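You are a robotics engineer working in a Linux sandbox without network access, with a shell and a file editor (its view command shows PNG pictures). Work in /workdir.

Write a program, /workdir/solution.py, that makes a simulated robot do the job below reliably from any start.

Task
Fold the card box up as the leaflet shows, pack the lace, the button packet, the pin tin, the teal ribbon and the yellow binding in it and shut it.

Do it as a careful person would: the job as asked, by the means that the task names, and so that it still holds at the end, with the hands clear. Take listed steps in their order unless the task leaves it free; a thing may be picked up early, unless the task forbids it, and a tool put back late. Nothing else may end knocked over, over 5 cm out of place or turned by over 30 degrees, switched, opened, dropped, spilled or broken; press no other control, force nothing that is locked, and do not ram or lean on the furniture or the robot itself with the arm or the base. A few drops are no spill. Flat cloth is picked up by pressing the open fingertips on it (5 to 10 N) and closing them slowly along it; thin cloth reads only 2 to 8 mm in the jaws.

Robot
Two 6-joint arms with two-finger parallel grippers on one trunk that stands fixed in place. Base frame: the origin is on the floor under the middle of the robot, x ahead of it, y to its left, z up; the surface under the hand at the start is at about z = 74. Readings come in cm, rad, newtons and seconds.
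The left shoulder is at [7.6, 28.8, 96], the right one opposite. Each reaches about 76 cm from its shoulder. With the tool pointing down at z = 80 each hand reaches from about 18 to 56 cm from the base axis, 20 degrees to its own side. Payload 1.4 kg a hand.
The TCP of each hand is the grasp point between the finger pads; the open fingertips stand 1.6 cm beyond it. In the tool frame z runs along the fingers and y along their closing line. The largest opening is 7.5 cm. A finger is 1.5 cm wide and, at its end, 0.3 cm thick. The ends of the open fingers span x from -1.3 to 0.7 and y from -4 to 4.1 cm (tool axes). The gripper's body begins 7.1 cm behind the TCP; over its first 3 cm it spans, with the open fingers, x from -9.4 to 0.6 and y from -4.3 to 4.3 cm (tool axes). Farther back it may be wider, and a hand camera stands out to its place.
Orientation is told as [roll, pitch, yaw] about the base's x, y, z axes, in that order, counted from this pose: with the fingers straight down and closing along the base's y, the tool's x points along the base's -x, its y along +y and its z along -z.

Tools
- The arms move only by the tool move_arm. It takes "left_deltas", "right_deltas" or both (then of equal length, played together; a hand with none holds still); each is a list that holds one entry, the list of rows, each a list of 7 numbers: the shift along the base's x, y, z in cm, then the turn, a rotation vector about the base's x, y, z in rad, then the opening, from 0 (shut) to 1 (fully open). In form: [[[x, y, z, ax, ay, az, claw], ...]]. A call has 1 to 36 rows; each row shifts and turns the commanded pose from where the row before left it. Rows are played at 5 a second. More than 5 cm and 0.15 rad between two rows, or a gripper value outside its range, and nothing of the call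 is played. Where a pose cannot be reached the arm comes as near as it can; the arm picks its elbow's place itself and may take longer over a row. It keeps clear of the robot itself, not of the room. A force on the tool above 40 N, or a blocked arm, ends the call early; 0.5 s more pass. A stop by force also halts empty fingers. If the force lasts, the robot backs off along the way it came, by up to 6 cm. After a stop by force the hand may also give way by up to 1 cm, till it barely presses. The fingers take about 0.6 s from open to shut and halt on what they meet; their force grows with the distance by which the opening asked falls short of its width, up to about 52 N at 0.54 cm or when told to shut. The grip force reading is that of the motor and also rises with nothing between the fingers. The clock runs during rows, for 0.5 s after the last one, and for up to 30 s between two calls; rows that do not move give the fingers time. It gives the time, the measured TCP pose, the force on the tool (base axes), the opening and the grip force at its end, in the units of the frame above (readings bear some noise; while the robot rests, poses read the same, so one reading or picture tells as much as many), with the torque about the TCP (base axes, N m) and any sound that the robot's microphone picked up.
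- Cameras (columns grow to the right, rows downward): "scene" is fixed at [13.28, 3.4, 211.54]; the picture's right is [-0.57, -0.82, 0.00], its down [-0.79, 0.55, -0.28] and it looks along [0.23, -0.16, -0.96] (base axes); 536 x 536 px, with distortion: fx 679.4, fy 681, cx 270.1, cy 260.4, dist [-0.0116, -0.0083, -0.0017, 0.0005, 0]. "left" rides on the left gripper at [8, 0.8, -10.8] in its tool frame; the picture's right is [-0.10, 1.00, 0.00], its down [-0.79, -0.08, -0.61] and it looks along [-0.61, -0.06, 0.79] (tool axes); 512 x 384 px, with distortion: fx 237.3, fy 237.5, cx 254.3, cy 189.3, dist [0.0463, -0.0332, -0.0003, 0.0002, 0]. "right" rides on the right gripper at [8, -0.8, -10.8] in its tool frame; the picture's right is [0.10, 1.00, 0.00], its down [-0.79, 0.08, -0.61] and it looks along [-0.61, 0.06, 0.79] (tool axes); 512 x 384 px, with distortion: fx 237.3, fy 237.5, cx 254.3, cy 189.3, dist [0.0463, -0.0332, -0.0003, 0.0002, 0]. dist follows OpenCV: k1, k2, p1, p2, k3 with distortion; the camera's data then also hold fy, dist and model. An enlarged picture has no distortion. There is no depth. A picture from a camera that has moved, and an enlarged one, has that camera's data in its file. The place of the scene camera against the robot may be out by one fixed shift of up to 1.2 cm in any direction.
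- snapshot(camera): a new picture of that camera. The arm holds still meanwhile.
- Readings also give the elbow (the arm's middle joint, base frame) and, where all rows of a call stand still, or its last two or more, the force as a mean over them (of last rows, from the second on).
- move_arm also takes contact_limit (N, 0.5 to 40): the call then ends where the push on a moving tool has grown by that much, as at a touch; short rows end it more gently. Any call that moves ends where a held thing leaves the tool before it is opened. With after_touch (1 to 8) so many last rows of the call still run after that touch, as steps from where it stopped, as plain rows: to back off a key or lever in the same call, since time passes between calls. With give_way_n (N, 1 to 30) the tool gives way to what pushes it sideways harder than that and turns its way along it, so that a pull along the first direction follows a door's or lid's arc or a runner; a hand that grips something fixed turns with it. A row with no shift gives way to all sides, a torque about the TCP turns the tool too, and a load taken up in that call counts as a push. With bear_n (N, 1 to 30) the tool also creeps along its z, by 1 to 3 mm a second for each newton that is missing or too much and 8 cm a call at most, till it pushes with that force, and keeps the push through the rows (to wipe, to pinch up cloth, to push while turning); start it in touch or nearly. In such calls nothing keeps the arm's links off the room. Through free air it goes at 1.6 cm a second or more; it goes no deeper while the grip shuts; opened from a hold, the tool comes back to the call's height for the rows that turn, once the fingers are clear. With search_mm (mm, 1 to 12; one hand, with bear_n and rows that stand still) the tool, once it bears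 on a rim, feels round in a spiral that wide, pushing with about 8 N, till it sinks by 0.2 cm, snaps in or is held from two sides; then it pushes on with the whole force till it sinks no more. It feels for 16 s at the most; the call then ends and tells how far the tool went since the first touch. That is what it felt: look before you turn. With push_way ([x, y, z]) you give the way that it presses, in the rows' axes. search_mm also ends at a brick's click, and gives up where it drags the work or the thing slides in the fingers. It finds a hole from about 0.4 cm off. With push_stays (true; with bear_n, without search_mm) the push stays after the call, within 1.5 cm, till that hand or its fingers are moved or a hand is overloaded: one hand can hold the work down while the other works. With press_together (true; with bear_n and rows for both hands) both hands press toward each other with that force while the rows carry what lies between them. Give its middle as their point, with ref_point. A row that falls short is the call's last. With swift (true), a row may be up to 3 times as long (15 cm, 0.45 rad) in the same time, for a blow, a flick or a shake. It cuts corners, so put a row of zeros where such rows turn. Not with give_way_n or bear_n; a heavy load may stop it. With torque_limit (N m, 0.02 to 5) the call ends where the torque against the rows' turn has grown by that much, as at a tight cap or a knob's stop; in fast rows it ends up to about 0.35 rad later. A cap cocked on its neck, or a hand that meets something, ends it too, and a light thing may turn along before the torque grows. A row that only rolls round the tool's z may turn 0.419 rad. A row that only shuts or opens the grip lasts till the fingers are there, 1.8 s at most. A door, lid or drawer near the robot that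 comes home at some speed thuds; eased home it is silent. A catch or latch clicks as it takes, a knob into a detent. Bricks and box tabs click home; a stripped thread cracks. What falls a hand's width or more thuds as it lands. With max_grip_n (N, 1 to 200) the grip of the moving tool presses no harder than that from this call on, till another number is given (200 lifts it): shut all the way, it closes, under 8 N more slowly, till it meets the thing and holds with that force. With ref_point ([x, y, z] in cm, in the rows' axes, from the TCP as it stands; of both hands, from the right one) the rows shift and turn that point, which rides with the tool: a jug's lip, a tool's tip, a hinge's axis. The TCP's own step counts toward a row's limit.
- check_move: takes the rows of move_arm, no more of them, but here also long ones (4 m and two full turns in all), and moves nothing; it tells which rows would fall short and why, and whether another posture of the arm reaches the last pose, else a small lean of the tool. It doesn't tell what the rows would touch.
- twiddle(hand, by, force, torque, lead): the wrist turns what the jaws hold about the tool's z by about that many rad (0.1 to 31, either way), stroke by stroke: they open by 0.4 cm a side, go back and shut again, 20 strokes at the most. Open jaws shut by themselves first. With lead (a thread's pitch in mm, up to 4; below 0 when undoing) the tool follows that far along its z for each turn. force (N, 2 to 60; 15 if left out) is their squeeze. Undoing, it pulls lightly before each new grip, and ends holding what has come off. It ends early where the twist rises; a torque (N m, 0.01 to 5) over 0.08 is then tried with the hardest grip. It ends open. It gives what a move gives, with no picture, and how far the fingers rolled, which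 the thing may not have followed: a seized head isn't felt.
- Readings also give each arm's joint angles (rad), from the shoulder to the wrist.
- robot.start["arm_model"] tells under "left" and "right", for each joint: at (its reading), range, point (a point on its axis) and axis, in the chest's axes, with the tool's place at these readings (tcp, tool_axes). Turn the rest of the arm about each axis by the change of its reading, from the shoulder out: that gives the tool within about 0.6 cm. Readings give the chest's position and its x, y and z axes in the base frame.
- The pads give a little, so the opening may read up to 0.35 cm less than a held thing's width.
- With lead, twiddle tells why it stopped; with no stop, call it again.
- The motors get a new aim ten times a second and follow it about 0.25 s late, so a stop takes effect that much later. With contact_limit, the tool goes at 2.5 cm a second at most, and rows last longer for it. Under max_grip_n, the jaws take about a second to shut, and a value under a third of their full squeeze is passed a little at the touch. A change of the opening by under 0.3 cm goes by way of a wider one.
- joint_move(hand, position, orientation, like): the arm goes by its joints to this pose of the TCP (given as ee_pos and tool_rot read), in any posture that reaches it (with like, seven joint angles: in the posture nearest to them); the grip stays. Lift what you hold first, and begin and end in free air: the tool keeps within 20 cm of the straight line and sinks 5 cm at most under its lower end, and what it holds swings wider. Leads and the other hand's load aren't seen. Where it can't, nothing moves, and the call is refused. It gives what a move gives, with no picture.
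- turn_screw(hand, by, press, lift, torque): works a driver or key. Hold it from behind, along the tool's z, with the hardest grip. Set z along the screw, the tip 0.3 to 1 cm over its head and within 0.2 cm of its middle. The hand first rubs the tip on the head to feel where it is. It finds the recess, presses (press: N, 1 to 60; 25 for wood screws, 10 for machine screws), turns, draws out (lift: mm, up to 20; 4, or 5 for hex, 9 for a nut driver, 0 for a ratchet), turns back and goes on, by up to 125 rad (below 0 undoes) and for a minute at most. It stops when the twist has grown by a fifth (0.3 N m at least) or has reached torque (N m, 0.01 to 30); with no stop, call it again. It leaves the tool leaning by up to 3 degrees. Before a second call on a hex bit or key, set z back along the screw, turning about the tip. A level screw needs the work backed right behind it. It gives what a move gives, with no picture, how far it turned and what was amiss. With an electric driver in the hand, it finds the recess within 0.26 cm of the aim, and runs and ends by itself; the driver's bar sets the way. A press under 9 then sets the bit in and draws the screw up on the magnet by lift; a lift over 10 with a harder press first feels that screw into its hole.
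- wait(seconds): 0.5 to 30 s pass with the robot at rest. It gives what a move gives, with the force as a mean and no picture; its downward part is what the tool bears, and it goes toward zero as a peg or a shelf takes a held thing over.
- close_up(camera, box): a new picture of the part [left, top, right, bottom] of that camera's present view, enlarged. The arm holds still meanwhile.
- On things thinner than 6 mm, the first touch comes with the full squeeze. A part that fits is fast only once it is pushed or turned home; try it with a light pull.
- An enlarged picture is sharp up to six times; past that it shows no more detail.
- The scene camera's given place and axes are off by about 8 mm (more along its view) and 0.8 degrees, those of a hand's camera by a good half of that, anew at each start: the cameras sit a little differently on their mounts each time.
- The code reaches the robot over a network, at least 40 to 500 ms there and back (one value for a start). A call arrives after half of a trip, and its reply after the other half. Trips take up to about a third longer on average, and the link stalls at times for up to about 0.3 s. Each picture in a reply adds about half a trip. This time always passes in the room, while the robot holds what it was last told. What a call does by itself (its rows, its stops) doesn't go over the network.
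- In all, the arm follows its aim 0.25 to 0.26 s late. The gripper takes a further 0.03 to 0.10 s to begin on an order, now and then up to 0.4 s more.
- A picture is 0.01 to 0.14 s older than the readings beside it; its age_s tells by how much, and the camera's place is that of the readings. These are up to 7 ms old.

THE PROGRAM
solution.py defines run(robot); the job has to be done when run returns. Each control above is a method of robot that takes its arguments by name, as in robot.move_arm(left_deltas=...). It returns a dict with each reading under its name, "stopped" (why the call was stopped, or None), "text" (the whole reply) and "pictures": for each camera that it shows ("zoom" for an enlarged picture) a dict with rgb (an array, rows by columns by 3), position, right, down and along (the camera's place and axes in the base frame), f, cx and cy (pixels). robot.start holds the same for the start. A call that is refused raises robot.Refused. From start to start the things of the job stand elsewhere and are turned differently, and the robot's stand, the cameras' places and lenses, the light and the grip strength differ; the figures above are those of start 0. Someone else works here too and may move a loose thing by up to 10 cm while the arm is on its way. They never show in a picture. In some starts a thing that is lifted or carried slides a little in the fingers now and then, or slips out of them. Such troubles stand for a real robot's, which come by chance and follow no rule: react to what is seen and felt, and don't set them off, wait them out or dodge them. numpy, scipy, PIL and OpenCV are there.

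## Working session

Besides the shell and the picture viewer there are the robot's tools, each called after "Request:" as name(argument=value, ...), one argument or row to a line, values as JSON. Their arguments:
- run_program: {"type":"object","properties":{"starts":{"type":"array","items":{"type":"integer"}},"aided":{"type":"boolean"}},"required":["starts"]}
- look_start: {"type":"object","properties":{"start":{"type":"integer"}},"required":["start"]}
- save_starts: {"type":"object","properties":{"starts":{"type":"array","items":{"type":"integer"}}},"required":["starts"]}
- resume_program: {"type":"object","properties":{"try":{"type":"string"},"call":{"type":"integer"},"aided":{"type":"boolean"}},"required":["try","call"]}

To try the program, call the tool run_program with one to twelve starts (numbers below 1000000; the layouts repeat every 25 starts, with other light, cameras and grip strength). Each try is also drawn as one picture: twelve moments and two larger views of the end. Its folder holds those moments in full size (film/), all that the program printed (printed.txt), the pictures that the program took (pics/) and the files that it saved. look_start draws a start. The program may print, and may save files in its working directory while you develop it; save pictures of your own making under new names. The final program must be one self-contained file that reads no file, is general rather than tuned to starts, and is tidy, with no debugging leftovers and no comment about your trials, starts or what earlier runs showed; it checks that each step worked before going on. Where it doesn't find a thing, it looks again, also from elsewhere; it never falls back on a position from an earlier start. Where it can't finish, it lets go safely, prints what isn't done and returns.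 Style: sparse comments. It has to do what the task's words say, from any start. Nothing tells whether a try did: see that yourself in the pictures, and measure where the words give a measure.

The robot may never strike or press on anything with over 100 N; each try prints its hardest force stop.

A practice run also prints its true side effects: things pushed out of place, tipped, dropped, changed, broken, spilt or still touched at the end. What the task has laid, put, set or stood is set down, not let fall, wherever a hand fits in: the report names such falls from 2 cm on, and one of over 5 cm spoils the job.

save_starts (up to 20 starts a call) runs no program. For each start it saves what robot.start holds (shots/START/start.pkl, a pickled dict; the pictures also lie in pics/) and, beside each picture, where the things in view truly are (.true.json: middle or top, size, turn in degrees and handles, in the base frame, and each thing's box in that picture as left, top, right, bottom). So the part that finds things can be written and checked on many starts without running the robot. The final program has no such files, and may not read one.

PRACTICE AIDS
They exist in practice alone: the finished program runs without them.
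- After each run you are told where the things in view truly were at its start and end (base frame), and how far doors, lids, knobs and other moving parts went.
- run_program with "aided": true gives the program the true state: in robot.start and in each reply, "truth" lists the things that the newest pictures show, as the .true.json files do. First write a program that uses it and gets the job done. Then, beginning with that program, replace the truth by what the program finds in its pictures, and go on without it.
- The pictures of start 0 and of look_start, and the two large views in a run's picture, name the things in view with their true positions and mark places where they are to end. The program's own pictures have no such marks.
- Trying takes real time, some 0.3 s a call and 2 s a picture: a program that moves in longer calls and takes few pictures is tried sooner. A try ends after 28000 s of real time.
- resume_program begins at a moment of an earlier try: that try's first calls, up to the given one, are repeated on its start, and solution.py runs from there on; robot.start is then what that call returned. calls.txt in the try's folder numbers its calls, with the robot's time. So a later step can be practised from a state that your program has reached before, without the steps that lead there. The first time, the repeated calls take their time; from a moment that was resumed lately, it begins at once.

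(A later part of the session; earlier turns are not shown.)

```bash
cd /workdir && cat src/c_work.py && cat src/g_job.py && cat src/b_box.py
```

```text
LID_FLAPS = ('near wing', 'far wing', 'flap')
LOCKED = {'front': 90, 'inner': 180, 'near wall': 89, 'far wall': 89, 'near front ear': 90, 'far front ear': 90}


def lowest(R, y=0.0):
    """The corner of a fingertip that comes lowest."""
    return vec(0.55 * np.clip(-R[2, 0] / 0.1, -1, 1), y, 1.6)


def hand_points(pose):
    body = list(itertools.product(np.linspace(-9.4, 0.6, 6), (-4.3, -2, 0, 2, 4.3), [-7]))
    return pose.at(np.vstack([finger_points(pose.w, np.arange(0, 8, 0.7)), body]))


class Workplace:
    """What is known of the box, the items and the table, and the ways to look at them."""

    def __init__(self, robot):
        self.rig = Rig(robot)
        self.eyes = Eyes(self.rig)
        self.box, self.items, self.edge, self.views = Box((44, -6), 0), {}, 33.0, []
        self.tabs = self.retries = self.shuts = self.misses = 0

    def vantage(self, arm, taken, variant):
        """A pose whose camera overlooks the box, and that hides little of it from the scene camera."""
        box, options = self.box, []
        corners, eye = box.corners()[::2], vec(*self.eyes.overview['position'])
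        rays = (eye - corners) / norm(eye - corners, axis=1)[:, None]
        target = box.at(0, 10, 4) if arm is self.rig.left and box.angle['lid'] < 60 else box.at(0, 0, 2)
        for side, steep, distance in itertools.product(-arm.sign * np.arange(60, 166, 15), (36, 44, 52, 60), (40, 46, 53)):
            R = attitude(side, side, 62 - steep)
            pose = Pose.placing(vec(8, 0, -10.8), target + distance * (cos(steep) * heading(side) + sin(steep) * Z), R, OPEN * (self.tabs >= 2))
            slack = arm.slack(pose)
            if slack > 2 and box.clearance(hand_points(pose)) > 5:
                centres, radii = bulk = arm.bulk(pose)
                blocked = (norm(np.cross(centres[:, None] - corners, rays), axis=2) < radii[:, None] + 1).any(0).mean()
                crowding = max(0, pose.p[0] - 41) / 4 + max(0, arm.sign * (pose.p[1] - target[1]) + 14) / 10
                options.append((min(slack, 5) / 5 + min(gap(bulk, taken) if taken else 8, 8) - 8 * blocked - crowding - distance / 20 - abs(steep - 52) / 25, pose))
        if not options:
            raise Trouble('the box is out of reach')
        return sorted(options, key=lambda o: -o[0])[min(6 * variant, len(options) - 1)][1]

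    def pictures(self, variant=0):
        """Takes the hands out of the way, and gives the views of all three cameras."""
        rig, box = self.rig, self.box
        rig.safe = max(TABLE + 8, box.corners()[:, 2].max() + 2.5)
        poses = {rig.right: self.vantage(rig.right, None, variant)}
        poses[rig.left] = self.vantage(rig.left, rig.right.bulk(poses[rig.right]), variant)
        for arm in sorted(poses, key=lambda arm: -gap(arm.bulk(poses[arm]), rig.other(arm).bulk(rig.other(arm).pose))):
            rig.travel(arm, poses[arm], rig.safe, 3)
        around = np.vstack([box.corners(), box.changed({'lid': -box.angle['lid'], 'front': -box.angle['front']}).corners()])
        self.views = [self.eyes.zoom(around), self.eyes.view('left'), self.eyes.view('right')]
        return self.views

    def look(self, expected=None, loose=()):
        """Finds the box anew; `expected` are the angles that the last step should have left, `loose` other panels it may have moved."""
        known, loose, before = dict(LOCKED if self.tabs >= 2 else {}), [*(expected or {}), *loose], self.box
        if not self.shuts and 'lid' not in loose and abs(before.angle['lid']) < 20:
            known['lid'] = 1.0 * (before.angle['back'] > 20)
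        self.box = Box(before.origin, before.yaw, {**before.angle, **(expected or {}), **known})
        for variant in range(3):
            views = self.pictures(variant)
            box = fit_box(views, self.box, loose, [*known, *(name for name in LID_FLAPS if name not in loose)])
            for angle in (self.box.angle, {**before.angle, **known}):
                if misfit(views, box) > 0.1:
                    views[0] = self.eyes.view('scene')
                    guess = search(views, Box(before.origin, before.yaw, angle), before.yaw + np.arange(-45, 46, 5))
                    anew = fit_box(views, guess, [n for n, a in angle.items() if a > 20 or n in loose], known)
                    box = anew if misfit(views, anew) < 0.75 * misfit(views, box) else box
            box = looked(self, views, box, loose)
            if misfit(views, box) <= 0.1:
                break
        self.misses = (self.misses + 1) * (misfit(views, box) > 0.3)
        if self.misses > 1:
            raise Trouble('the box does not stand as expected')
        self.box = box
        self.rig.safe = max(TABLE + 8, box.corners()[:, 2].max() + 2.5)

    def find_blank(self, lost=False):
        """Finds the flat blank and calibrates the cameras on it."""
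        eyes = self.eyes
        for variant in range(3):
            if variant or lost:
                self.box = search([eyes.view(name) for name in eyes.mounts], Box(self.box.origin, 0), range(-180, 180, 4))
            views = self.pictures(variant)
            eyes.places.append(search(views[:1], self.box, self.box.yaw + np.arange(-12, 13, 2)))
            sighted = [eyes.sight(view, eyes.places[-1]) for view in views]
            log('sighted', sighted)
            if sum(sighted) >= 2:
                return self.review()
        raise Trouble('the flat blank is not found')

    def review(self):
        self.eyes.adjust()
        self.box = self.eyes.places[-1]
        for view in self.views:
            view.pose = self.eyes.camera(*view.source)
        self.edge = find_table_edge(self.views)

    def bearings(self):
        """Where the scene camera sees the flat blank's corners, in its own axes."""
        view = self.eyes.view('scene')
        box = search([view], self.box, self.box.yaw + np.arange(-30, 31, 3))
        if fit := view.outline_fit(box):
            return ((box.corners() - fit[0].p) @ fit[0].R) @ view.pose.R.T * (1, 1, 0)

    def calibrate(self, arm, stances):
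        """Looks at the blank from close by in several postures, and touches it in some; False if it was moved meanwhile."""
        rig, eyes = self.rig, self.eyes
        sightings, touches, before = len(eyes.sightings), len(eyes.touches), self.bearings()
        for x, y, camera, toward, lean, touch in stances:
            spot = vec(x, y, TABLE + THICK)
            home = bearing(arm.foot - spot)
            R = attitude(home + arm.sign * camera, home + arm.sign * toward, lean)
            pose = Pose.placing(lowest(R), spot, R)
            over = pose.shifted((5 if touch else 8) * Z)
            if min(arm.slack(pose), arm.slack(over)) > 1.5:
                rig.travel(arm, over, TABLE + 5)
                ok = eyes.sight(eyes.view(arm.name), eyes.places[-1])
                if ok and touch and eyes.places[-1].clearance(spot + heading(np.arange(0, 360, 90)[:, None]), above=0) < 0.2:
                    at = rig.touch(arm, pose, lowest(R), 2.3)
                    log('   touch %.2f' % (at.at(lowest(R))[2] - 74.3), arm.felt(lowest(R)))
                    eyes.touches.append((arm, arm.q, lowest(R)))
                log('  cal', arm.name, ok, deg(arm.error), eyes.mounts[arm.name][:3])
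        rig.travel(arm, self.vantage(arm, None, 0), rig.safe, 3)
        after = self.bearings()
        log('  stirred', None if before is None or after is None else norm(after - before, axis=1).max())
        if before is not None and after is not None and norm(after - before, axis=1).max() > 1.2:
            del eyes.sightings[sightings:], eyes.touches[touches:]
            eyes.adjust()
            self.find_blank(True)
            return False
        self.review()
        return True

    def find(self, views, name, near=True):
        tray = (np.abs(self.box.local(PLAN)[..., :2]) < (7.5, 6.5)).all(2) & (self.tabs >= 2)
        return find_item(views, name, near & within((self.edge + 1.5, -63), (82, 63)), near & tray)

    def find_items(self, names):
        """Finds these items anew, if need be by looking from other places."""
        rig, views = self.rig, [self.eyes.view('scene'), *self.views[1:]]
        for arm, x, y in ((None, 0, 0), (rig.left, 42, 46), (rig.right, 42, -46), (rig.left, 44, 18), (rig.right, 44, -18)):
            if arm:
                home = bearing(arm.foot - (x, y, 0))
                rig.travel(arm, Pose(vec(x, y, max(100, rig.safe + 3)), attitude(home, home, 32), 0), rig.safe)
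                views = [self.eyes.view('scene'), self.eyes.view(arm.name)]
            views = [view.past(self.box) for view in views]
            found = {name: item for name in names if (item := self.find(views, name))}
            self.items.update(found)
            names = [name for name in names if name not in found]
            if not names:
                break
        for name in names:
            self.items.pop(name, None)


EARS = ('far back ear', 'near back ear', 'near front ear', 'far front ear')


def let_go(rig):
    """Opens whatever grips the card, and lifts hands that are still down."""
    for arm in sorted(rig.arms, key=lambda arm: arm.holding):
        if arm.width > arm.sent.w + 0.15:
            rig.send(arm, [arm.order(arm.pose.opened(min(OPEN, arm.width + 2)))], snap=True, hold=2)
    for arm in 2 * sorted(rig.arms, key=lambda arm: arm.holding):
        low = TABLE + 7 - arm.pose.at(finger_points(arm.width))[:, 2].min()
        if arm.holding or low > 1 or norm(arm.sent.p - arm.reading.p) > 1.5:
            rig.let_up(arm, max(2, low))


def prepare(place):
    """Finds everything, clears the working area, slides the blank into it, and calibrates the arms there."""
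    rig, slides, waiting, moved = place.rig, 0, list(place.rig.arms), []
    place.find_blank(True)
    place.find_items(SLOTS)
    if any(in_the_way(item, place) for item in place.items.values()):
        for arm in rig.arms:
            x, y = min(42, place.box.origin[0]), place.box.origin[1] + 6 - 10 * arm.sign
            place.calibrate(arm, [(x, y, camera, 0, 15, False) for camera in (65, -65)])
        place.pictures()
        place.find_items(SLOTS)
    mark('found', place)
    for _ in range(24):
        goal, crowding = home_of(place), [name for name, item in place.items.items() if in_the_way(item, place)]
        try:
            if crowding:
                place.retries = moved.count(crowding[0])
                moved.append(crowding[0])
                Packer(place).set_aside(crowding[0])
                place.look()
                mark('cleared ' + crowding[0], place)
            elif max(norm(place.box.origin - goal.origin) / 1.2, abs(place.box.yaw) / 3.5) > (1 if slides < 4 else 2.2):
                slides += 1
                Hands(place).slide(goal)
                place.box = goal
                place.find_blank()
                mark('slid', place)
            elif waiting:
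                arm, slides = waiting[0], 4
                stances = (((2, -4), 0, 0, 0, True), ((-2, 4), 85, 0, 12, False), ((5, 0), -85, 0, 15, True),
                           ((0, 12 - 14 * arm.sign), -45, -80, 35, False), ((4, 9 - 12 * arm.sign), 30, 70, 25, True))
                if place.calibrate(arm, [(*place.box.at(*spot)[:2], *rest) for spot, *rest in stances]):
                    waiting.remove(arm)
            else:
                place.look()
                return mark('calibrated', place)
        except Trouble as trouble:
            log('TROUBLE', trouble)
            let_go(rig)
            place.find_blank(True)
        place.find_items(SLOTS)
    raise Trouble('the blank cannot be brought into place')


def next_step(place, tries):
    """The first step that is not yet done: its method, its subject, the angles it should leave, and other panels it may move."""
    box, a, tray, lid = place.box, place.box.angle, Tray(place), Lid(place)
    locked = place.tabs >= 2 and a['front'] > 75
    if not locked:
        for wall in SIDES if a['near wall'] > 15 > a['far wall'] else SIDES[::-1]:
            ears = [ear for ear in EARS if ear[0] == wall[0]]
            if a[wall] < 55 and max(a[ear] for ear in ears) < 50:
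                return tray.wall, wall, {wall: 84}, ears
        for wall in SIDES:
            if a[wall] < ((86, 80, 74, -99) if a['front'] > 28 else (70, 62, -99, -99))[tries['stand_wall', wall]] and a['inner'] < 50:
                return tray.stand_wall, wall, {wall: 85}, []
        for ear in EARS:
            if a[ear] < 68:
                return tray.fold_ear, ear, {ear: 84}, []
        if a['front'] < 28:
            return tray.raise_front, 'front', {'front': 45}, []
        return tray.roll_front, 'front', {'front': 52, 'inner': 100}, []
    if a['back'] + a['lid'] > 173:
        return None
    if a['back'] < 22 and max(a[name] for name in LID_FLAPS) < 36:
        for ear in EARS[:2]:
            if a[ear] < (85, 78, -99)[tries['fold_ear', ear]]:
                return tray.fold_ear, ear, {ear: 88}, []
        return lid.raise_back, 'back', {'back': 37, 'lid': 4}, []
    if a['back'] + a['lid'] < 140:
        for name, least, rest in (('near wing', 72, 84), ('far wing', 72, 84), ('flap', 36, 55)):
            if a[name] < least:
                return lid.fold_flap if name == 'flap' else lid.fold_wing, name, {name: rest}, []
        place.find_items(SLOTS)
        for name in SLOTS:
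            if name not in place.items:
                raise Trouble('the %s is not found' % name)
            if not packed(place.items[name], box):
                return Packer(place).pack, name, {}, []
        if tries['spread_walls', 'walls'] <= tries['shut', 'lid']:
            return lid.spread_walls, 'walls', {}, []
    return lid.shut, 'lid', {'back': 88, 'lid': 92, 'flap': 87, 'near wing': 88, 'far wing': 88}, []


def work(place):
    counts, stuck = collections.defaultdict(collections.Counter), False
    while step := next_step(place, tries := counts[sum(a > 28 for a in place.box.angle.values())]):
        method, subject, expected, loose = step
        box, goal = place.box, home_of(place)
        off = max(norm(box.origin - goal.origin) / 2.5, abs(box.yaw - goal.yaw) / 5.5)
        if off > (0.3 if stuck else 1) and box.angle['lid'] < 70 and tries['move', 'box'] < 4:
            method, subject, expected, loose = Packer(place).move, 'box', {}, []
        key, stuck = (method.__name__, subject), False
        place.retries = tries[key]
        tries[key] += 1
        if tries[key] > (7 if subject in SLOTS else DEV.get('tries', 4)) and subject != 'box':
            raise Trouble('%s %s does not succeed' % key)
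        DEV['watch'] = [*expected, *loose, *SIDES * (subject in ('lid', 'walls'))]
        try:
            if felt := method(subject):
                box.angle.update(felt)
                expected = {}
            if subject == 'box':
                place.box = Box(goal.origin, goal.yaw, box.angle)
        except Trouble as trouble:
            log('TROUBLE', trouble)
            expected, loose, stuck = {}, [*expected, *loose], True
        let_go(place.rig)
        place.look(expected, loose)
        mark('%s %s' % key, place)


def run(robot):
    place = start_place(robot)
    try:
        if not DEV.get('base'):
            prepare(place)
        work(place)
        log('DONE')
    except (Trouble, robot.Refused) as trouble:
        log('GIVEN UP', trouble)
        with contextlib.suppress(Trouble, robot.Refused):
            let_go(place.rig)
        print('Not done:', trouble)


TABLE, THICK = 74.0, 0.3


def mirrored(half):
    return half + [(-u, v) for u, v in half[::-1]]


def blank():
    """name: parent, a point on the crease, the way out from it, outline; (u, v) in cm from the base's middle."""
    panels = {
        'base': (None, (0, 0), (1, 0), mirrored([(9.15, -8.15), (9.15, 8.15)])),
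        'front': ('base', (0, -8.15), (0, -1), mirrored([(9.2, -12.96), (9.2, -8.15)])),
        'top': ('front', (0, -12.96), (0, -1), mirrored([(8.8, -13.63), (8.8, -12.96)])),
        'inner': ('top', (0, -13.63), (0, -1), mirrored([(3.3, -18.15), (3.55, -18.45), (6.55, -18.45),
                                                         (6.8, -18.15), (8.6, -18.15), (8.8, -13.63)])),
        'back': ('base', (0, 8.15), (0, 1), mirrored([(9.15, 8.15), (9.15, 12.96)])),
        'lid': ('back', (0, 12.96), (0, 1), mirrored([(8.7, 12.96), (8.7, 28.25)])),
        'flap': ('lid', (0, 28.25), (0, 1), mirrored([(8.1, 28.25), (7.05, 32.2)])),
    }
    for name, s in (('near', -1), ('far', 1)):
        def side(points):
            return [(s * u, v) for u, v in points[::s]]
        wall = name + ' wall'
        panels[wall] = ('base', (9.15 * s, 0), (s, 0), side([(9.15, -7.85), (13.95, -7.85), (13.95, 7.85), (9.15, 7.85)]))
        panels[name + ' front ear'] = (wall, (9.35 * s, -7.83), (0, -1), side(
            [(9.35, -13.75), (12.75, -13.75), (13.75, -11.75), (13.75, -7.83), (9.35, -7.83)]))
        panels[name + ' back ear'] = (wall, (9.35 * s, 7.83), (0, 1), side(
            [(9.35, 7.83), (13.75, 7.83), (13.75, 11.3), (12.75, 13.3), (9.35, 13.3)]))
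        panels[name + ' wing'] = ('lid', (8.7 * s, 20.6), (s, 0), side(
            [(8.7, 13.6), (9.4, 13.7), (10.2, 14.2), (11.2, 15.3), (12.0, 16.6), (12.65, 18.0), (12.65, 26.0), (8.7, 27.5)]))
    return panels


PANELS = blank()
OUTLINES = [np.c_[panel[3], np.zeros(len(panel[3]))] for panel in PANELS.values()]
SLABS = [np.vstack([outline - Z * THICK / 2, outline + Z * THICK / 2]) for outline in OUTLINES]
BOUNDS = np.array([(outline.min(0), outline.max(0)) for outline in OUTLINES])


def cut_edges(step=0.5):
    """Points along the blank's cut edges: panel number, place, outward normal, and whether open table lies beside it."""
    found, polygons = [], [outline[:, :2].astype('f4') for outline in OUTLINES]
    for k, outline in enumerate(OUTLINES):
        for a, b in zip(outline, np.roll(outline, -1, 0)):
            normal = np.sign(cv2.contourArea(polygons[k], True)) * unit(np.cross(b - a, Z))
            n = int(norm(b - a) / step) + 1
            for p in a + (np.arange(n)[:, None] + 0.5) / n * (b - a):
                clear = [all(cv2.pointPolygonTest(other, tuple(p[:2] + d * normal[:2]), False) < 0 for other in polygons) for d in (0.1, 0.3, 0.6, 1)]
                if clear[0]:
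                    found.append((k, p, normal, all(clear)))
    return map(np.array, zip(*found))


EDGE_PANEL, EDGE_POINT, EDGE_NORMAL, EDGE_OPEN = cut_edges()


class Box:
    """Where the base lies, and each panel's angle to its parent; the inner wall's is counted from the front wall."""

    def __init__(self, origin, yaw, angle=None, level=TABLE):
        self.origin, self.yaw = vec(*origin[:2], level), yaw
        self.angle = dict(angle or dict.fromkeys(PANELS, 0.0))

    def changed(self, steps):
        """A copy with these amounts added to x, y, z, yaw or the panels' angles."""
        return Box(self.origin + (steps.get('x', 0), steps.get('y', 0), 0), self.yaw + steps.get('yaw', 0),
                   {name: a + steps.get(name, 0) for name, a in self.angle.items()}, self.origin[2] + steps.get('z', 0))

    @property
    def R(self):
        return turn(Z, self.yaw)

    def at(self, u, v, z=0.0):
        return self.origin + self.R @ (u, v, z)

    def local(self, p):
        return (p - self.origin) @ self.R

    def frames(self):
        """For each panel, R and t that take the flat blank's (u, v, height over the card's middle) to where it is."""
        frames = {'base': (self.R, self.origin + Z * THICK / 2)}
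        angle = dict(self.angle, top=min(82, self.angle['inner']), inner=max(0, self.angle['inner'] - 82))
        for name, (parent, hinge, out, _) in PANELS.items():
            if parent:
                (R, t), hinge = frames[parent], vec(*hinge, 0)
                S = R @ turn((out[1], -out[0], 0), angle[name])
                frames[name] = S, t + (R - S) @ hinge
        return frames

    def corners(self):
        return np.vstack([outline @ R.T + t for outline, (R, t) in zip(OUTLINES, self.frames().values())])

    def crease(self, name):
        """A point on the panel's crease, the way the unfolded panel points, and the way it first moves."""
        parent, hinge, out, _ = PANELS[name]
        R, t = self.frames()[parent]
        return R @ (*hinge, 0) + t, R @ (*out, 0), R @ Z

    def clearance(self, points, skip=(), above=1.0, radii=0.0):
        """How far these points, or spheres round them, stay from the panels that reach up this high."""
        least = 99.0
        for (name, (R, t)), outline, bounds in zip(self.frames().items(), OUTLINES, BOUNDS):
            if name not in skip and (outline @ R[2] + t[2]).max() > TABLE + above:
                p = (points - t) @ R
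                least = min(least, (norm(p - np.clip(p, *bounds), axis=-1) - radii).min())
        return least
```

```bash
cd /workdir && cat src/f_pack.py && cat src/z_dev.py && sed -n '/^def fit_box/,/^def find_table_edge/p' src/c_see.py
```

```text
SLOTS = {'lace': (-2.5, -2.9), 'button packet': (0, 4.2), 'pin tin': (4.9, -2.9), 'teal ribbon': (-5.35, 3.15), 'yellow binding': (5.35, 3.0)}
CROSSWISE = {'button packet': 90}


def packed(item, box):
    u, v, _ = box.local(item.points()).T
    return np.abs(u).max() < 9.7 and -8.1 < v.min() and v.max() < 9.6


class Packer(Hands):
    """Moves the items: out of the way, within reach, or into the box."""

    def pinch(self, p, side, lean, w=0.0):
        """The hand with its pads round this point of the table."""
        R = attitude(side, side, lean)
        return Pose(vec(*(p - finger_section(R, 0.7).mean(0))[:2], p[2] + 0.2 - (R @ lowest(R))[2]), R, w)

    def slot(self, name, lean):
        return self.pinch(self.box.at(*SLOTS[name], THICK), self.box.yaw + 180, lean)

    def room(self, pose, name):
        points = np.vstack([hand_points(pose), pose.at((8.1, 0, -11.9)) - 2 * Z])
        return min([self.box.clearance(points)] + [item.distance(points) for item in self.place.items.values() if item.name != name])

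    def grasp(self, item, leans, packing=False):
        """The best way to take the item: arm, camera side, lean, the width between the pads and the opening."""
        options, retries = [], self.place.retries
        random = np.random.default_rng(retries)
        for arm, lean in itertools.product(self.rig.arms, leans):
            home, reach = bearing(arm.foot - item.p), arm.slack(self.slot(item.name, lean).shifted(6 * Z)) if packing else 9
            turns = np.arange(0, 360, 180 if packing or item.size[0] > 6.5 else 90) + CROSSWISE.get(item.name, 0)
            if item.round:
                turns = np.arange(-90, 91, 22.5) + home - item.yaw
            for t, spare in itertools.product(turns, (2.4, 1.2)):
                width = item.size[int(t % 180 == 0)]
                pose = self.pinch(item.p, item.yaw + t, lean, min(OPEN, width + spare))
                slack = min(arm.slack(pose), arm.slack(pose.shifted(5 * Z)), reach - 1)
                if slack > 1 + max(0, retries - 1) / 2 * packing:
                    merit = min(slack, 3 + retries) + 4 * min(self.room(pose, item.name), 0.8) + spare - abs(lean - 15) / 8 - width - abs(wrap(item.yaw + t - home)) / 90
                    options.append((merit - max(0, arm.sign * item.p[1]) / 5 + 0.3 * retries * random.normal(), arm, item.yaw + t, lean, width, pose.w))
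        return max(options, key=lambda o: o[0])[1:] if options else None

    def sight(self, arm, item, over):
        """Looks at the item from the pose over it; None if it isn't there."""
        self.rig.travel(arm, over, self.height(arm.pose.p, over.p))
        view = self.place.eyes.view(arm.name)
        found = self.place.find([view], item.name, norm(PLAN - item.p, axis=2) < 14)
        seen(self.place, found, view, item)
        if found:
            self.place.items[item.name] = found
        return found

    def height(self, a, b):
        """How high the fingertips must go to pass over the box between these points."""
        corners = np.vstack([self.box.changed({'flap': flap - self.box.angle['flap']}).corners() for flap in (0, 50)])
        near = norm(corners[:, None, :2] - np.linspace(a, b, 15)[:, :2], axis=2).min(1) < 13
        return max([TABLE + 2.3, *corners[near, 2]]) + 2.5

    def pick(self, item, leans, packing=False):
        """Takes the item and lifts it a little; gives the arm and the lean."""
        rig = self.rig
        for _ in range(3):
            if not (grasp := self.grasp(item, leans, packing)):
                return None
            arm, side, lean, width, w = grasp
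            before, item = item, self.sight(arm, item, self.pinch(item.p, side, lean, OPEN).shifted(6.5 * Z))
            if item is None:
                return None
            swing = 0 if item.round else wrap(item.yaw - before.yaw, 180)
            pose = self.pinch(item.p + THICK * Z * (self.box.clearance(item.p, above=0) < 0.3), side + swing, lean, w)
            if norm(item.p - before.p) < 2 and abs(swing) < 20 and arm.slack(pose) > 0.3:
                pose = rig.descend(arm, pose, (4, 3))
                low = rig.touch(arm, pose.shifted(-0.2 * Z), lowest(pose.R), 1.4)
                trace(arm, lowest(pose.R), 'low')
                if low.p[2] < pose.p[2] + 0.8:
                    pose = pose.shifted((low.p[2] + 0.15 - pose.p[2]) * Z)
                    rig.go(arm, pose)
                    rig.squeeze(arm, 18)
                    log('  picked', item.name, '%.2f of %.1f, level %.2f' % (arm.width, width, low.at(lowest(pose.R))[2] - TABLE))
                    if abs(arm.width - width + 0.1) < 0.55 and rig.go(arm, pose.shifted(1.5 * Z).opened(0), step=1.0):
                        return arm, lean
                    rig.go(arm, pose, snap=True, hold=2)
                rig.let_up(arm, 5)
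                return None

    def over_slot(self, arm, name, pose):
        """Sees the box through the carrying hand's camera, and gives the pose that truly puts the item in its slot."""
        view, box = self.place.eyes.view(arm.name), self.box
        found = fit_box([view], box, fixed=PANELS, moves=[dict(zip('xyz', 0.1 * unit(box.at(0, 0, 3) - view.pose.p))), {'z': 0.1}])
        shift = (found.at(*SLOTS[name]) - box.at(*SLOTS[name])) * (1, 1, 0)
        log('  over slot: box', (found.origin - box.origin) @ box.R, '%.1f' % (found.yaw - box.yaw), 'shift', shift @ box.R)
        return pose.shifted(shift * (norm(shift) < 2.5))

    def put(self, arm, pose, name=None):
        """Carries the held item to the pose, or, if it is named, to its slot there, and sets it down."""
        rig, width, tip = self.rig, arm.width, lowest(pose.R)
        height = self.height(arm.pose.p, pose.p)
        if gap(arm.bulk(pose), rig.other(arm).bulk(rig.other(arm).pose)) < 8:
            rig.park(rig.other(arm))
        way = rig.route(arm, pose.shifted(self.box.R @ (-5 - SLOTS[name][0], 0, 5.8) if name else 4.5 * Z), height, 2.5)
        if way and rig.go(arm, *way, step=2.8, swing=0.1) and arm.width > width - 0.7:
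            if name:
                pose = self.over_slot(arm, name, pose)
            for u, v in ((0, 0), (0.7, 0), (-0.7, 0), (0, 0.7), (0, -0.7), (0, 0)):  # it may come down on a neighbour's rim
                rig.go(arm, Pose(vec(*arm.pose.p[:2], max(arm.pose.p[2], pose.p[2] + 3.5)), pose.R))
                low = rig.touch(arm, rig.descend(arm, pose.shifted(self.box.R @ (u, v, 0)), (arm.pose.p[2] - pose.p[2], 3.2, 2.3)), tip, 1.4)
                trace(arm, tip, 'put')
                if low.p[2] < pose.p[2] + 0.7:
                    break
            rig.go(arm, low)
        elif arm.width > width - 0.7:
            log('  stopped', way is None, arm.width)
            here = arm.pose.opened(0)
            rig.go(arm, rig.touch(arm, here.shifted((TABLE + 0.2 - here.at(lowest(here.R))[2]) * Z), lowest(here.R), 1.4))
        else:
            log('  lost')
        rig.send(arm, [arm.sent.opened(max(1.0, arm.width + 0.85))], snap=True, hold=2)
        rig.let_up(arm, 6)

    def free_spot(self, arm, item, lean):
        """The hand's pose at the nearest free place for the item that the work does not need."""
        place, options = self.place, []
        views = [place.eyes.view('scene'), *place.views[1:]]
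        bare = sum(cv2.blur(view.plan(view.table * view.free), (15, 15)) for view in views)
        bare = bare / np.maximum(0.5, sum(cv2.blur(view.plan(view.free), (15, 15)) for view in views))
        for p in PLAN[::4, ::4][(within((max(place.edge + 7, 28), -56), (56, 54)) & (bare > 0.8))[::4, ::4]]:
            there = Item(item.name, p, bearing(arm.foot - p))
            if all(norm(other.p - p) > 9.5 for other in place.items.values() if other.name != item.name) and not in_the_way(there, place, 1.5):
                pose = self.pinch(p, there.yaw, lean)
                ease = min(arm.slack(pose), arm.slack(self.pinch(p, there.yaw, 15)), 4)
                if ease > 1.5:
                    options.append((3 * ease - norm(p - item.p), pose))
        if not options:
            raise Trouble('no free place for the ' + item.name)
        return max(options, key=lambda o: o[0])[1]

    def draw_near(self, item):
        """Presses two fingertips on an item that lies too far off to be gripped, and draws it toward the arm."""
        rig, arm = self.rig, min(self.rig.arms, key=lambda arm: norm(arm.foot - item.p))
        home = bearing(arm.foot - item.p)
        for lean in range(10, 51, 5):
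            R = attitude(home, home, lean)
            if arm.slack(Pose.placing(lowest(R), item.p + 1.5 * Z, R)) > 1:
                break
        if item := self.sight(arm, item, Pose.placing(lowest(R), item.p + 7 * Z + 4 * heading(home), R, OPEN)):
            pose = Pose.placing(lowest(R), item.p + Item.HEIGHT * Z + 0.7 * heading(home), R, 2.0)
            others = [other.p for other in self.place.items.values() if other.name != item.name]
            pulls = [d * heading(home + a) for d in (5, 9, 13) for a in (-40, -20, 0, 20, 40)]

            def merit(pull):
                line = np.linspace(item.p, item.p + pull, 5)[1:]
                room = min([self.box.clearance(line, above=0) - 5] + [norm(line - p, axis=1).min() - 7.5 for p in others])
                return 5 * min(room, 0.5) - max(44, norm((item.p + pull - arm.foot)[:2])) - norm(pull) / 10
            pull = max(pulls, key=merit)
            rig.go(arm, pose.shifted(2.5 * Z), snap=True)
            pose = rig.touch(arm, pose, lowest(R))
            rig.send(arm, [arm.pushing(pose.shifted(t * pull), lowest(R), 1.5 * t * unit(pull) - 4 * Z) for t in np.linspace(0, 1, 6)], step=1.0, swing=0.06)
            rig.let_up(arm, 5)
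            self.place.items[item.name] = Item(item.name, item.p + pull, item.yaw)

    def set_aside(self, name):
        item = self.place.items[name]
        if not (grasp := self.grasp(item, (0, 15, 25, 35, 45))):
            return self.draw_near(item)
        pose = self.free_spot(grasp[0], item, grasp[2])
        if held := self.pick(item, [grasp[2]]):
            arm = held[0]
            self.put(arm, pose if arm is grasp[0] else self.pinch(self.place.items[name].p, bearing(arm.pose.R[:, 0]), held[1]))

    def move(self, _):
        (self.drag if max(self.box.angle[wall] for wall in SIDES) > 55 else self.slide)(home_of(self.place))

    def pack(self, name):
        item, leans = self.place.items[name], (15, 22, 30, 37)
        if not self.grasp(item, leans, True):
            return self.set_aside(name)
        if held := self.pick(item, leans, True):
            self.put(held[0], self.slot(name, held[1]), name)


LID_HOME = Box((39, -9), 11)


def home_of(place):
    """Where the box is best worked on; flat, its near wall either overhangs the table's edge or lies well on the table."""
    if place.tabs >= 2:
        return LID_HOME
    if min(place.box.angle[wall] for wall in SIDES) > 55:
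        return Box((39, -8), 0)
    return Box((min(39.7, place.edge + 11.8) if place.edge > 26.2 else max(39.5, place.edge + 16.3), -8), 0)


def in_the_way(item, place, margin=0.0):
    """Whether the item lies where the blank slides or the fingers work."""
    box, points, goal = place.box, item.points(), home_of(place)
    way = [Box(box.origin + t * (goal.origin - box.origin), box.yaw + t * (goal.yaw - box.yaw)) for t in (0.2, 0.4, 0.6, 0.8)]
    return (min(b.clearance(points, above=0) for b in (goal, LID_HOME)) < 5 + margin or
            min(b.clearance(points, above=0) for b in way) < 0.7 + margin or box.clearance(points, above=0) < 3 * margin - 0.1)


np.set_printoptions(precision=2, suppress=True, linewidth=220)
def log(*a):
    with open('log.txt', 'a') as f:
        print(*a, file=f)
TRUE={'left side':'near wall','right side':'far wall','left front ear':'near front ear','right front ear':'far front ear','left back ear':'near back ear','right back ear':'far back ear','front wall':'front','wall top':'top','inner wall':'inner','back wall':'back','lid':'lid','left lid wing':'near wing','right lid wing':'far wing','lid flap':'flap'}
ABBR={'near wall':'nW','far wall':'fW','near front ear':'nF','far front ear':'fF','near back ear':'nB','far back ear':'fB','front':'F','top':'T','inner':'I','back':'B','lid':'L','near wing':'nw','far wing':'fw','flap':'fl'}
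DEV={'rig':None,'true':None,'watch':[], 'seen':set()}
def truth_in(r):
    b=DEV['true']; DEV['seen']=set(); DEV.setdefault('fresh',set())
    for t in r.get('truth',[]):
        if t['name']=='card box':
            if b is None: b=DEV['true']=Box([0,0,74],0)
            b.origin=vec(t['centre'][0],t['centre'][1],74); b.yaw=t['yaw']; DEV['tilt']=(t.get('tilt'),t['centre'][2])
    T={t['name']:t for t in r.get('truth',[])}
    for k,v in TRUE.items():
        if 'card box '+k in T and b is not None:
            DEV.setdefault('raw',{})[v]=T['card box '+k]['now']; DEV['seen'].add(v)
    if b is not None:
        b.angle.update(DEV.get('raw',{})); b.angle['inner']=DEV.get('raw',{}).get('inner',0)+DEV.get('raw',{}).get('top',0); b.angle['top']=0
        if 'top' not in DEV['seen']: DEV['seen'].discard('inner')
    DEV.setdefault('things',{}).update({k:v for k,v in T.items() if not k.startswith('card')})
def tstate(names=None):
    b=DEV['true']
    if b is None: return ''
    return '(%.1f %.1f %.0f%s) '%(*b.origin[:2],b.yaw,' tilt%s'%(DEV['tilt'],) if DEV['tilt'][0] else '')+' '.join('%s%.0f%s'%(ABBR[n],b.angle[n],'' if n in DEV['seen']|DEV['fresh'] else '?') for n in ABBR if (n in names if names else abs(b.angle[n])>1))+(' T%.0f'%DEV['raw'].get('top',0) if names and 'inner' in names and 'raw' in DEV else '')
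def trace(arm,point,tag='  .'):
    b=DEV['true']
    if b is not None and DEV.get('verbose',1): log(tag,arm.name[0],'tip',b.local(arm.pose.at(point)),'F',arm.felt(np.asarray(point,float))@b.R,'w%.2f lag%.2f %.1f'%(arm.width,np.abs(arm.lag()).max(),norm(arm.sent.p-arm.reading.p)),tstate(DEV['watch']))
_note=Rig.note
def note2(self,reply):
    if 'pictures' not in reply or not reply['pictures']: DEV['fresh']=set()
    truth_in(reply); DEV['fresh']|=DEV['seen']; DEV['calls']=DEV.get('calls',0)+1
    notes=[l for l in reply['text'].split('\n') if not l.startswith(('clock','left_','right_','chest')) and 'allow a turn' not in l and 'stops so far' not in l and 'picture' not in l and 'times; it has' not in l and l not in ('taken','')]
    if notes: log('NOTE',[n[:170] for n in notes])
    return _note(self,reply)
Rig.note=note2
import pickle,glob,time,os,copy
def describe(b,names=None): return '(%.1f %.1f %.0f) '%(*b.origin[:2],b.yaw)+' '.join('%s%.0f'%(ABBR[n],b.angle[n]) for n in ABBR if abs(b.angle[n])>2.5)
def mark(tag,place):
    n=DEV.get('calls',0)+DEV.get('base',0); rig=place.rig; b=DEV['true']; e=place.eyes
    log('== %s | call %d t%.0f cpu%.0f'%(tag,n,rig.reply['clock'],time.process_time()),tstate() if b else describe(place.box))
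    st={'arms':[(vars(a.sent),a.error) for a in rig.arms],'true':b and vars(b),'reply':{k:v for k,v in rig.reply.items() if k!='pictures'},'things':DEV.get('things'),
        'box':vars(place.box),'items':{k:(i.p,i.yaw) for k,i in place.items.items()},'edge':place.edge,'tabs':place.tabs,'mounts':e.mounts,'colour':e.colour,
        'overview':e.overview if not os.path.exists('overview.pkl') else None,'model':rig.robot.start['arm_model']}
    if st['overview'] is not None: pickle.dump(st['overview'],open('overview.pkl','wb')); st['overview']=None
    pickle.dump(st,open('state%d.pkl'%n,'wb'))
    if DEV.get('until') and tag.startswith(DEV['until']):
        DEV['times']=DEV.get('times',1)-1
        if DEV['times']<=0: raise Trouble('dev halt')
def start_place(robot):
    run=DEV.get('run')
    if run:
        d=glob.glob('/workdir/runs/%s'%run)[0]; S=pickle.load(open('%s/state%d.pkl'%(d,DEV['base']),'rb'))
        for k,v in S['reply'].items(): robot.start.setdefault(k,v)
        robot.start['arm_model']=S['model']; robot.start['pictures']={'scene':pickle.load(open(d+'/overview.pkl','rb'))}
    place=Workplace(robot); rig=DEV['rig']=place.rig; DEV['place']=place; truth_in(robot.start)
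    if run:
        for a,(s,e) in zip(rig.arms,S['arms']): a.sent=Pose(**s); a.error=e
        if S['true']: DEV['true']=Box([0,0,74],0); vars(DEV['true']).update(S['true']); DEV['tilt']=(0,0)
        DEV['things']=S['things']; vars(place.box).update(S['box']); place.items={k:Item(k,*v) for k,v in S['items'].items()}
        place.shuts=DEV.get('shuts',0); place.edge,place.tabs,place.eyes.mounts,place.eyes.colour=S['edge'],S['tabs'],S['mounts'],S['colour']
        place.box.angle.update(DEV.get('preset',{})); place.look(); mark('resumed',place)
    return place
def looked(place,views,box,loose):
    b=DEV['true']; m=misfit(views,box); k=DEV['looks']=DEV.get('looks',0)+1
    if not DEV.get('dry'):
        pickle.dump({'views':[dict(source=v.source,pose=vars(v.pose),free=np.packbits(v.free>0),sum=v.checksum,colour=place.eyes.colour[v.source[0]]) for v in views],
                     'guess':vars(place.box),'loose':loose,'box':vars(box),'true':b and copy.deepcopy(vars(b)),'fresh':set(DEV['fresh']),'things':copy.deepcopy(DEV.get('things'))},open('look%d.pkl'%k,'wb'))
    if b is None: log('   look%d mis %.2f'%(k,m),describe(box)); return box
    off={n:box.angle[n]-b.angle[n] for n in ABBR if n in DEV['fresh'] and abs(box.angle[n]-b.angle[n])>4.5}
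    log('   look%d mis %.2f off %s %.1f'%(k,m,(box.origin-b.origin)[:2],box.yaw-b.yaw),' '.join('%s%+.0f'%(ABBR[n],d) for n,d in off.items()))
    if DEV.get('truth'):
        for n in off:
            if abs(off[n])>8: box.angle[n]=b.angle[n]
    return box
def seen(place,item,view=None,guess=None):
    if view is not None:
        k=DEV['sights']=DEV.get('sights',0)+1
        pickle.dump({'views':[dict(source=v.source,pose=vars(v.pose),free=np.packbits(v.free>0),sum=v.checksum,colour=place.eyes.colour[v.source[0]]) for v in [view]],
                     'guess':vars(guess),'item':item and vars(item),'box':vars(place.box),'true':DEV['true'] and copy.deepcopy(vars(DEV['true'])),'things':copy.deepcopy(DEV.get('things'))},open('sight%d.pkl'%k,'wb'))
    b=DEV['true']; t=item and DEV.get('things',{}).get(item.name)
    if t and b: log('   seen',item.name,place.box.local(item.p)[:2]-b.local(vec(*t['centre']))[:2],'' if item.round else '%.0f'%wrap(item.yaw-t['yaw'],180))
    elif not item: log('   not seen')
def hovered(place,view,lowered,found,item):
    img=np.clip(view.rgb*(0.6+0.4*view.free[...,None]),0,255).astype('u1')[...,::-1].copy()
    for o,(R,t) in zip(OUTLINES,found.frames().values()):
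        P=o@R.T+t
        if ((P-view.pose.p)@view.pose.R[:,2]).min()>1: cv2.polylines(img,[np.round(view.project(P)*16).astype('i4')],True,(255,255,0),1,cv2.LINE_AA,4)
    cv2.polylines(img,[np.round(lowered.project(item.points(heights=[1.8]))*16).astype('i4')],True,(255,0,255),1,cv2.LINE_AA,4)
    k=DEV['hovers']=DEV.get('hovers',0)+1
    pickle.dump({'views':[dict(source=v.source,pose=vars(v.pose),free=np.packbits(v.free>0),sum=v.checksum,colour=place.eyes.colour[v.source[0]]) for v in [view]],'low':vars(lowered.pose),'guess':vars(place.box),'box':vars(found),'item':vars(item)},open('hover%d.pkl'%k,'wb')); cv2.imwrite('hover%d.png'%k,img)
_develop=Eyes.develop
def develop2(self,name,picture):
    v=_develop(self,name,picture); v.checksum=int(picture['rgb'][::7,::7].sum()); return v
Eyes.develop=develop2
def fit_box(views, guess, loose=(), fixed=(), moves=()):
    """The box's place and angles that explain the views best; the loose panels may stand at any angle."""
    def score(box):
        R, t = map(np.array, zip(*box.frames().values()))
        doubt = sum(min(4, ((box.angle[name] - a) / (40 if name in loose else 10)) ** 2) for name, a in guess.angle.items())
        sunk = max(0, box.origin[2] - (BOUNDS @ R[:, 2, :, None] + t[:, 2, None, None]).min())
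        return sum(view.match(R, t) for view in views) - 0.3 * doubt - 30 * sunk
    for view in views:
        view.prepare(guess)
    placing = [{'x': 0.1}, {'y': 0.1}, {'yaw': 0.3}, {'yaw': 0.3, 'x': 0.05}, *moves]
    loose = [name for name in loose if name not in fixed]
    bending = [{name: 1.5} for name, a in guess.angle.items() if (abs(a) > 3 or name in loose) and name not in fixed]
    bending += [{'back': 1.5, 'lid': -1.9}] * ({'lid': 1.5} in bending)

    def scan(box):
        for name in loose:
            limit = {'inner': 185, 'flap': max(72, guess.angle[name] + 15)}.get(name, 130)
            box = max([box] + [box.changed({name: a - box.angle[name]}) for a in range(-20, int(limit), 6)], key=score)
        return box
    starts = [guess] if (scanned := scan(guess)) is guess else [guess, scanned]
    return max((climb(score, scan(climb(score, box, placing + bending, (6, 2))), placing + bending, (3, 1, 0.5)) for box in starts), key=score)


def misfit(views, box):
    """The share of the box's outline, in the worst view, that has no card inside it or has card outside it."""
    worst = 0
    for view in views:
        mask = np.zeros(view.card.shape, 'u1')
        for slab, (R, t) in zip(SLABS, box.frames().values()):
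            fill(mask, view.project(slab @ R.T + t))
        depth = (cv2.distanceTransform(mask, cv2.DIST_L2, 3) - cv2.distanceTransform(1 - mask, cv2.DIST_L2, 3)) / view.scale(box.origin)
        band = (np.abs(np.abs(depth) - 1.0) < 0.4) & (view.free > 0)
        worst = max(worst, (np.sign(depth) * view.card < -0.5)[band].sum() / max(band.sum(), 40 * view.scale(box.origin) ** 2))
    return worst


def find_table_edge(views):
```

```bash
cd /workdir && sed -n '/^class Rig/,$p' src/a_arm.py; cat dev/off.py; ls dev; ls runs | tail -30
```

```text
class Rig:
    def __init__(self, robot):
        self.robot, self.reply, self.safe, self.clicks = robot, robot.start, 83.0, 0
        self.left, self.right = self.arms = Arm('left', robot.start), Arm('right', robot.start)

    def other(self, arm):
        return self.left if arm is self.right else self.right

    def note(self, reply):
        self.clicks += sum(line.count('click') for line in reply['text'].splitlines() if line.startswith('heard'))
        if 'left_ee_pos' in reply:
            self.reply = reply
            for arm in self.arms:
                arm.read(reply)
        return reply

    def play(self, paths, step=2.0, swing=0.12, hold=0, snap=False, **options):
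        """Plays straight lines through each arm's orders; False if the robot stopped or fell short."""
        rows, last = [], [arm.sent for arm in paths]
        for goals in zip(*paths.values()):
            n = max(1, *(int(np.ceil(max(norm(b.p - a.p) / step, norm(rotvec(b.R @ a.R.T)) / swing))) for a, b in zip(last, goals)))
            rows += [[a.opened(b.w if snap else a.w).toward(b, (k + 1) / n) for a, b in zip(last, goals)] for k in range(n)]
            last = goals
        rows += [last] * hold
        for i in range(0, len(rows), 36):
            deltas = {arm.name + '_deltas': [[arm.step_to(row[k]) for row in rows[i:i + 36]]] for k, arm in enumerate(paths)}
            reply = self.note(self.robot.move_arm(**deltas, **options))
            if reply['stopped']:
                for arm in self.arms:
                    arm.sent, arm.adrift = arm.reading.opened(arm.sent.w), True
                return False
            if short := re.search(r'as far as the arm can: row (\d+)', reply['text']):
                for arm, order in zip(paths, rows[i + int(short[1]) - 1]):
                    arm.sent, arm.adrift = order, True
                return False
        return True

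    def find_aim(self, arm):
        """A call that ended early leaves the robot's aim unknown; in free air, a move to where the hand stands sets it."""
        if arm.adrift and not arm.holding:
            here, read = arm.reading.opened(arm.sent.w), {key: list(map(float, self.reply[arm.name + '_' + key])) for key in ('ee_pos', 'tool_rot', 'joint angles')}
            log('adrift', arm.name, arm.sent.p - here.p, deg(arm.lag()))
            try:
                self.note(self.robot.joint_move(hand=arm.name, position=read['ee_pos'], orientation=read['tool_rot'], like=read['joint angles']))
            except self.robot.Refused as e:
                log('refused', e)
            arm.sent, arm.adrift = here, False

    def send(self, arm, orders, **options):
        return self.play({arm: orders}, **options)

    def go(self, arm, *poses, **options):
        return self.send(arm, [arm.order(p) for p in poses], **options)

    def route(self, arm, goal, height, margin=1.5):
        """Poses that lead to the goal at the height or above and round the other arm, or None."""
        def above(pose):
            for lean in (0, 8, 16, 24, 0):
                high = Pose(pose.p, turn(np.cross(Z, heading(bearing(arm.foot - pose.p))), lean) @ pose.R, pose.w)
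                high = high.shifted(Z * max(0, height - high.at(finger_points(pose.w))[:, 2].min()))
                if high.p[2] < pose.p[2] + 2 or arm.slack(high) > 1:
                    break
            return high

        def leg(a, b):
            return [above(arm.posed(q, goal.w)) for q in np.linspace(a, b, int(np.abs(b - a).max() / 0.15) + 2)[1:]]
        other = self.other(arm)
        taken = other.bulk(other.pose), other.bulk(other.sent)
        here = arm.pose.opened(arm.sent.w)

        def room(pose):
            bulk = arm.bulk(pose)
            return min(gap(bulk, taken[0]), gap(bulk, taken[1]), arm.slack(pose) + 1)
        need = min(margin, room(here) - 0.2, room(goal) - 0.2)
        qa, qb = arm.inverse(above(here))[0], arm.inverse(above(goal))[0]
        random = np.random.default_rng(0)
        for spread in np.linspace(0, 1, 120):
            via = qa + (qb - qa) * (0.5 + random.choice((-0.5, 0.5), 6) * (spread > 0) * random.random(6) ** 0.5)
            via += spread * random.normal((-0.2, 0, 0, 0, 0, 0), (0.3, 0.3, 0.3, 0.3, 0.2, 0.5))
            way = leg(qa, via) + leg(via, qb)
            if all(room(pose) > need for pose in way[:-1]):
                return [above(here), *way, goal]

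    def travel(self, arm, goal, height, room=5.0):
        """Brings the hand to the goal; the other arm makes way unless it holds something."""
        other = self.other(arm)
        if not other.holding and gap(arm.bulk(goal), other.bulk(other.pose)) < room:
            self.park(other)
        for attempt in range(3):
            if arm.adrift:
                self.let_up(arm, 1)
            way = self.route(arm, goal, height, 2.5 + attempt) or self.route(arm, goal, height, 1.2)
            if (way is None or attempt) and not other.holding:
                self.park(other)
                way = self.route(arm, goal, height, 2.5)
            if way and self.go(arm, *way, step=4.5, swing=0.14, snap=True):
                return
        raise Trouble('the %s hand cannot get where it is needed' % arm.name)

    def park(self, arm):
        goal = Pose(vec(27, -34 * arm.sign, max(94, self.safe + 2)), attitude(180 + 10 * arm.sign), arm.sent.w)
        if way := self.route(arm, goal, self.safe, 2.5) or self.route(arm, goal, self.safe, 1.0):
            self.go(arm, *way, step=4.5, swing=0.14)

    def squeeze(self, arm, force):
        self.send(arm, [arm.sent.opened(0)], max_grip_n=force)
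        self.send(arm, [arm.sent], hold=1)

    def settle(self, arm, pose, rounds=2):
        """Takes up the joints' friction, so that the hand truly stands at the pose."""
        for _ in range(rounds):
            if norm(arm.pose.p - pose.p) < 0.15:
                break
            self.send(arm, [arm.order(pose, 0.8 * arm.lag())])

    def descend(self, arm, pose, heights):
        """Comes down over the pose, making up for what the hand trails sideways; gives the pose to aim at from there on."""
        aim = pose
        for height in heights:
            self.go(arm, aim.shifted(height * Z), step=2.5, snap=True)
            aim = aim.shifted(0.8 * (pose.p - arm.pose.p) * (1, 1, 0))
        return aim

    def touch(self, arm, pose, point, depth=1.8):
        """Lowers the hand until it bears lightly on what lies under the point; gives the pose there."""
        self.go(arm, pose.shifted(0.5 * Z), step=1.0)
        for down in np.arange(0.3, depth, 0.45):
            before = arm.pose.at(point)[2]
            self.go(arm, pose.shifted(-down * Z), step=0.4)
            if before - arm.pose.at(point)[2] < 0.15:
                break
        return arm.pose.opened(pose.w)

    def bear(self, arm, pose, point, force, **options):
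        return self.send(arm, [arm.pushing(pose, point, force)], step=0.8, swing=0.05, **options)

    def let_up(self, arm, by=3.0):
        if arm.adrift:
            by = max(by, min(5, self.safe - arm.pose.p[2]))
        here, arm.holding = arm.pose.opened(arm.sent.w), False
        self.go(arm, here.shifted(0.5 * Z), here.shifted(by * Z), step=2.0, swing=0.08)
        self.find_aim(arm)

    def follow(self, arm, steps, gain=0.5, limit=25):
        """Leads the hand through (pose, point, expected force), making up for what it falls behind.
        False if it is stopped, or has to push harder than the limit."""
        extra = np.zeros(6)
        for pose, point, force in steps:
            give = arm.give(pose, force, point)
            if not self.send(arm, [arm.order(pose, give + extra)], step=1.0, swing=0.06):
                return False
            trace(arm, point)
            if norm(arm.felt(point)) > limit:
                return False
            extra += gain * (arm.lag() - give - extra)
        return True
import glob,pickle,time
for f in sorted(glob.glob('/workdir/src/*.py')): exec(open(f).read())
def log(*a): print(*a)
class Fake:
    def __init__(s,n=14): s.start=pickle.load(open('/workdir/shots/%d/start.pkl'%n,'rb'))
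def offline(run=None,base=0,n=14):
    rig=Rig(Fake(n)); box=None
    if run:
        S=pickle.load(open(glob.glob('/workdir/runs/%s*/state%d.pkl'%(run,base))[0],'rb'))
        box=Box([0,0,74],0); vars(box).update(S['true'])
    return rig,box
import json,os
_sums={}
def load_views(d,rec):
    if d not in _sums:
        _sums[d]={}
        for p in glob.glob(d+'/pics/*.png'):
            rgb=cv2.imread(p)[...,::-1]; _sums[d][int(rgb[::7,::7].sum())]=p
    out=[]
    class R: arms=[]
    for v in rec['views']:
        p=_sums[d][v['sum']]; rgb=cv2.imread(p)[...,::-1].copy()
        view=View(dict(v['source'][1],rgb=rgb),Pose(**v['pose']),R)
        view.free=np.unpackbits(v['free'])[:view.free.size].reshape(view.free.shape).astype('f4')
        view.balance(v['colour']); view.source=v['source']; view.path=p; out.append(view)
    return out
def mkbox(v):
    b=Box([0,0,74],0); vars(b).update(copy.deepcopy(v)); return b
def draw(view,box,colour=(255,255,0),img=None):
    img=np.clip(view.rgb*(0.6+0.4*view.free[...,None]),0,255).astype('u1')[...,::-1].copy() if img is None else img
    for o,(R,t) in zip(OUTLINES,box.frames().values()):
        cv2.polylines(img,[np.round(view.project(o@R.T+t)*16).astype('i4')],True,colour,1,cv2.LINE_AA,4)
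    return img
def restore(run,call):
    d=glob.glob('/workdir/runs/%s*'%run)[0]; S=pickle.load(open('%s/state%d.pkl'%(d,call),'rb'))
    robot=Fake(int(d.split('start')[-1])%25 if int(d.split('start')[-1])%25<20 else 0); robot.start.update(S['reply']); robot.start['arm_model']=S['model']
    place=Workplace(robot); rig=place.rig
    for a,(s,e) in zip(rig.arms,S['arms']): a.sent=Pose(**s); a.error=e
    vars(place.box).update(S['box']); place.items={k:Item(k,*v) for k,v in S['items'].items()}
    place.edge,place.tabs,place.eyes.mounts,place.eyes.colour=S['edge'],S['tabs'],S['mounts'],S['colour']
    rig.safe=max(TABLE+8,place.box.corners()[:,2].max()+2.5)
    return place
body.py
c1.py
cal1.py
cfg.py
coll.py
coll2.py
coll3.py
dry.py
e1.py
e2.py
e3.py
e4.py
e5.py
e6.py
e7.py
e8.py
e9.py
ed.py
edges.py
ev.py
evc.py
evi.py
evl.py
evs.py
exp.py
f1.py
f2.py
g1.py
g2.py
g3.py
g4.py
g5.py
g6.py
g7.py
geo.py
grasps.py
h1.py
h2.py
hov.py
ik.py
k1.py
last.sh
leaf.py
lock.py
logs.sh
mk.sh
off.py
old
peek.py
pinch.py
r1.py
r2.py
rect.py
replan.py
see0.py
servo.py
sheet.py
simu.py
slots.py
step.sh
stiff.py
sum.sh
top.py
vl.py
vs.py
w1.py
w2.py
w3.py
x_core.py
x_dev.py
097_start10
097_start11
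097_start14
097_start15
097_start16
097_start17
097_start18
097_start19
097_start8
097_start9
098_start11
099_start16
102_start8
103_start8
104_start17
105_start9
106_start8
107_start8
108_start26
108_start28
108_start29
108_start30
108_start32
108_start33
108_start34
108_start35
108_start36
108_start39
108_start41
108_start42
```

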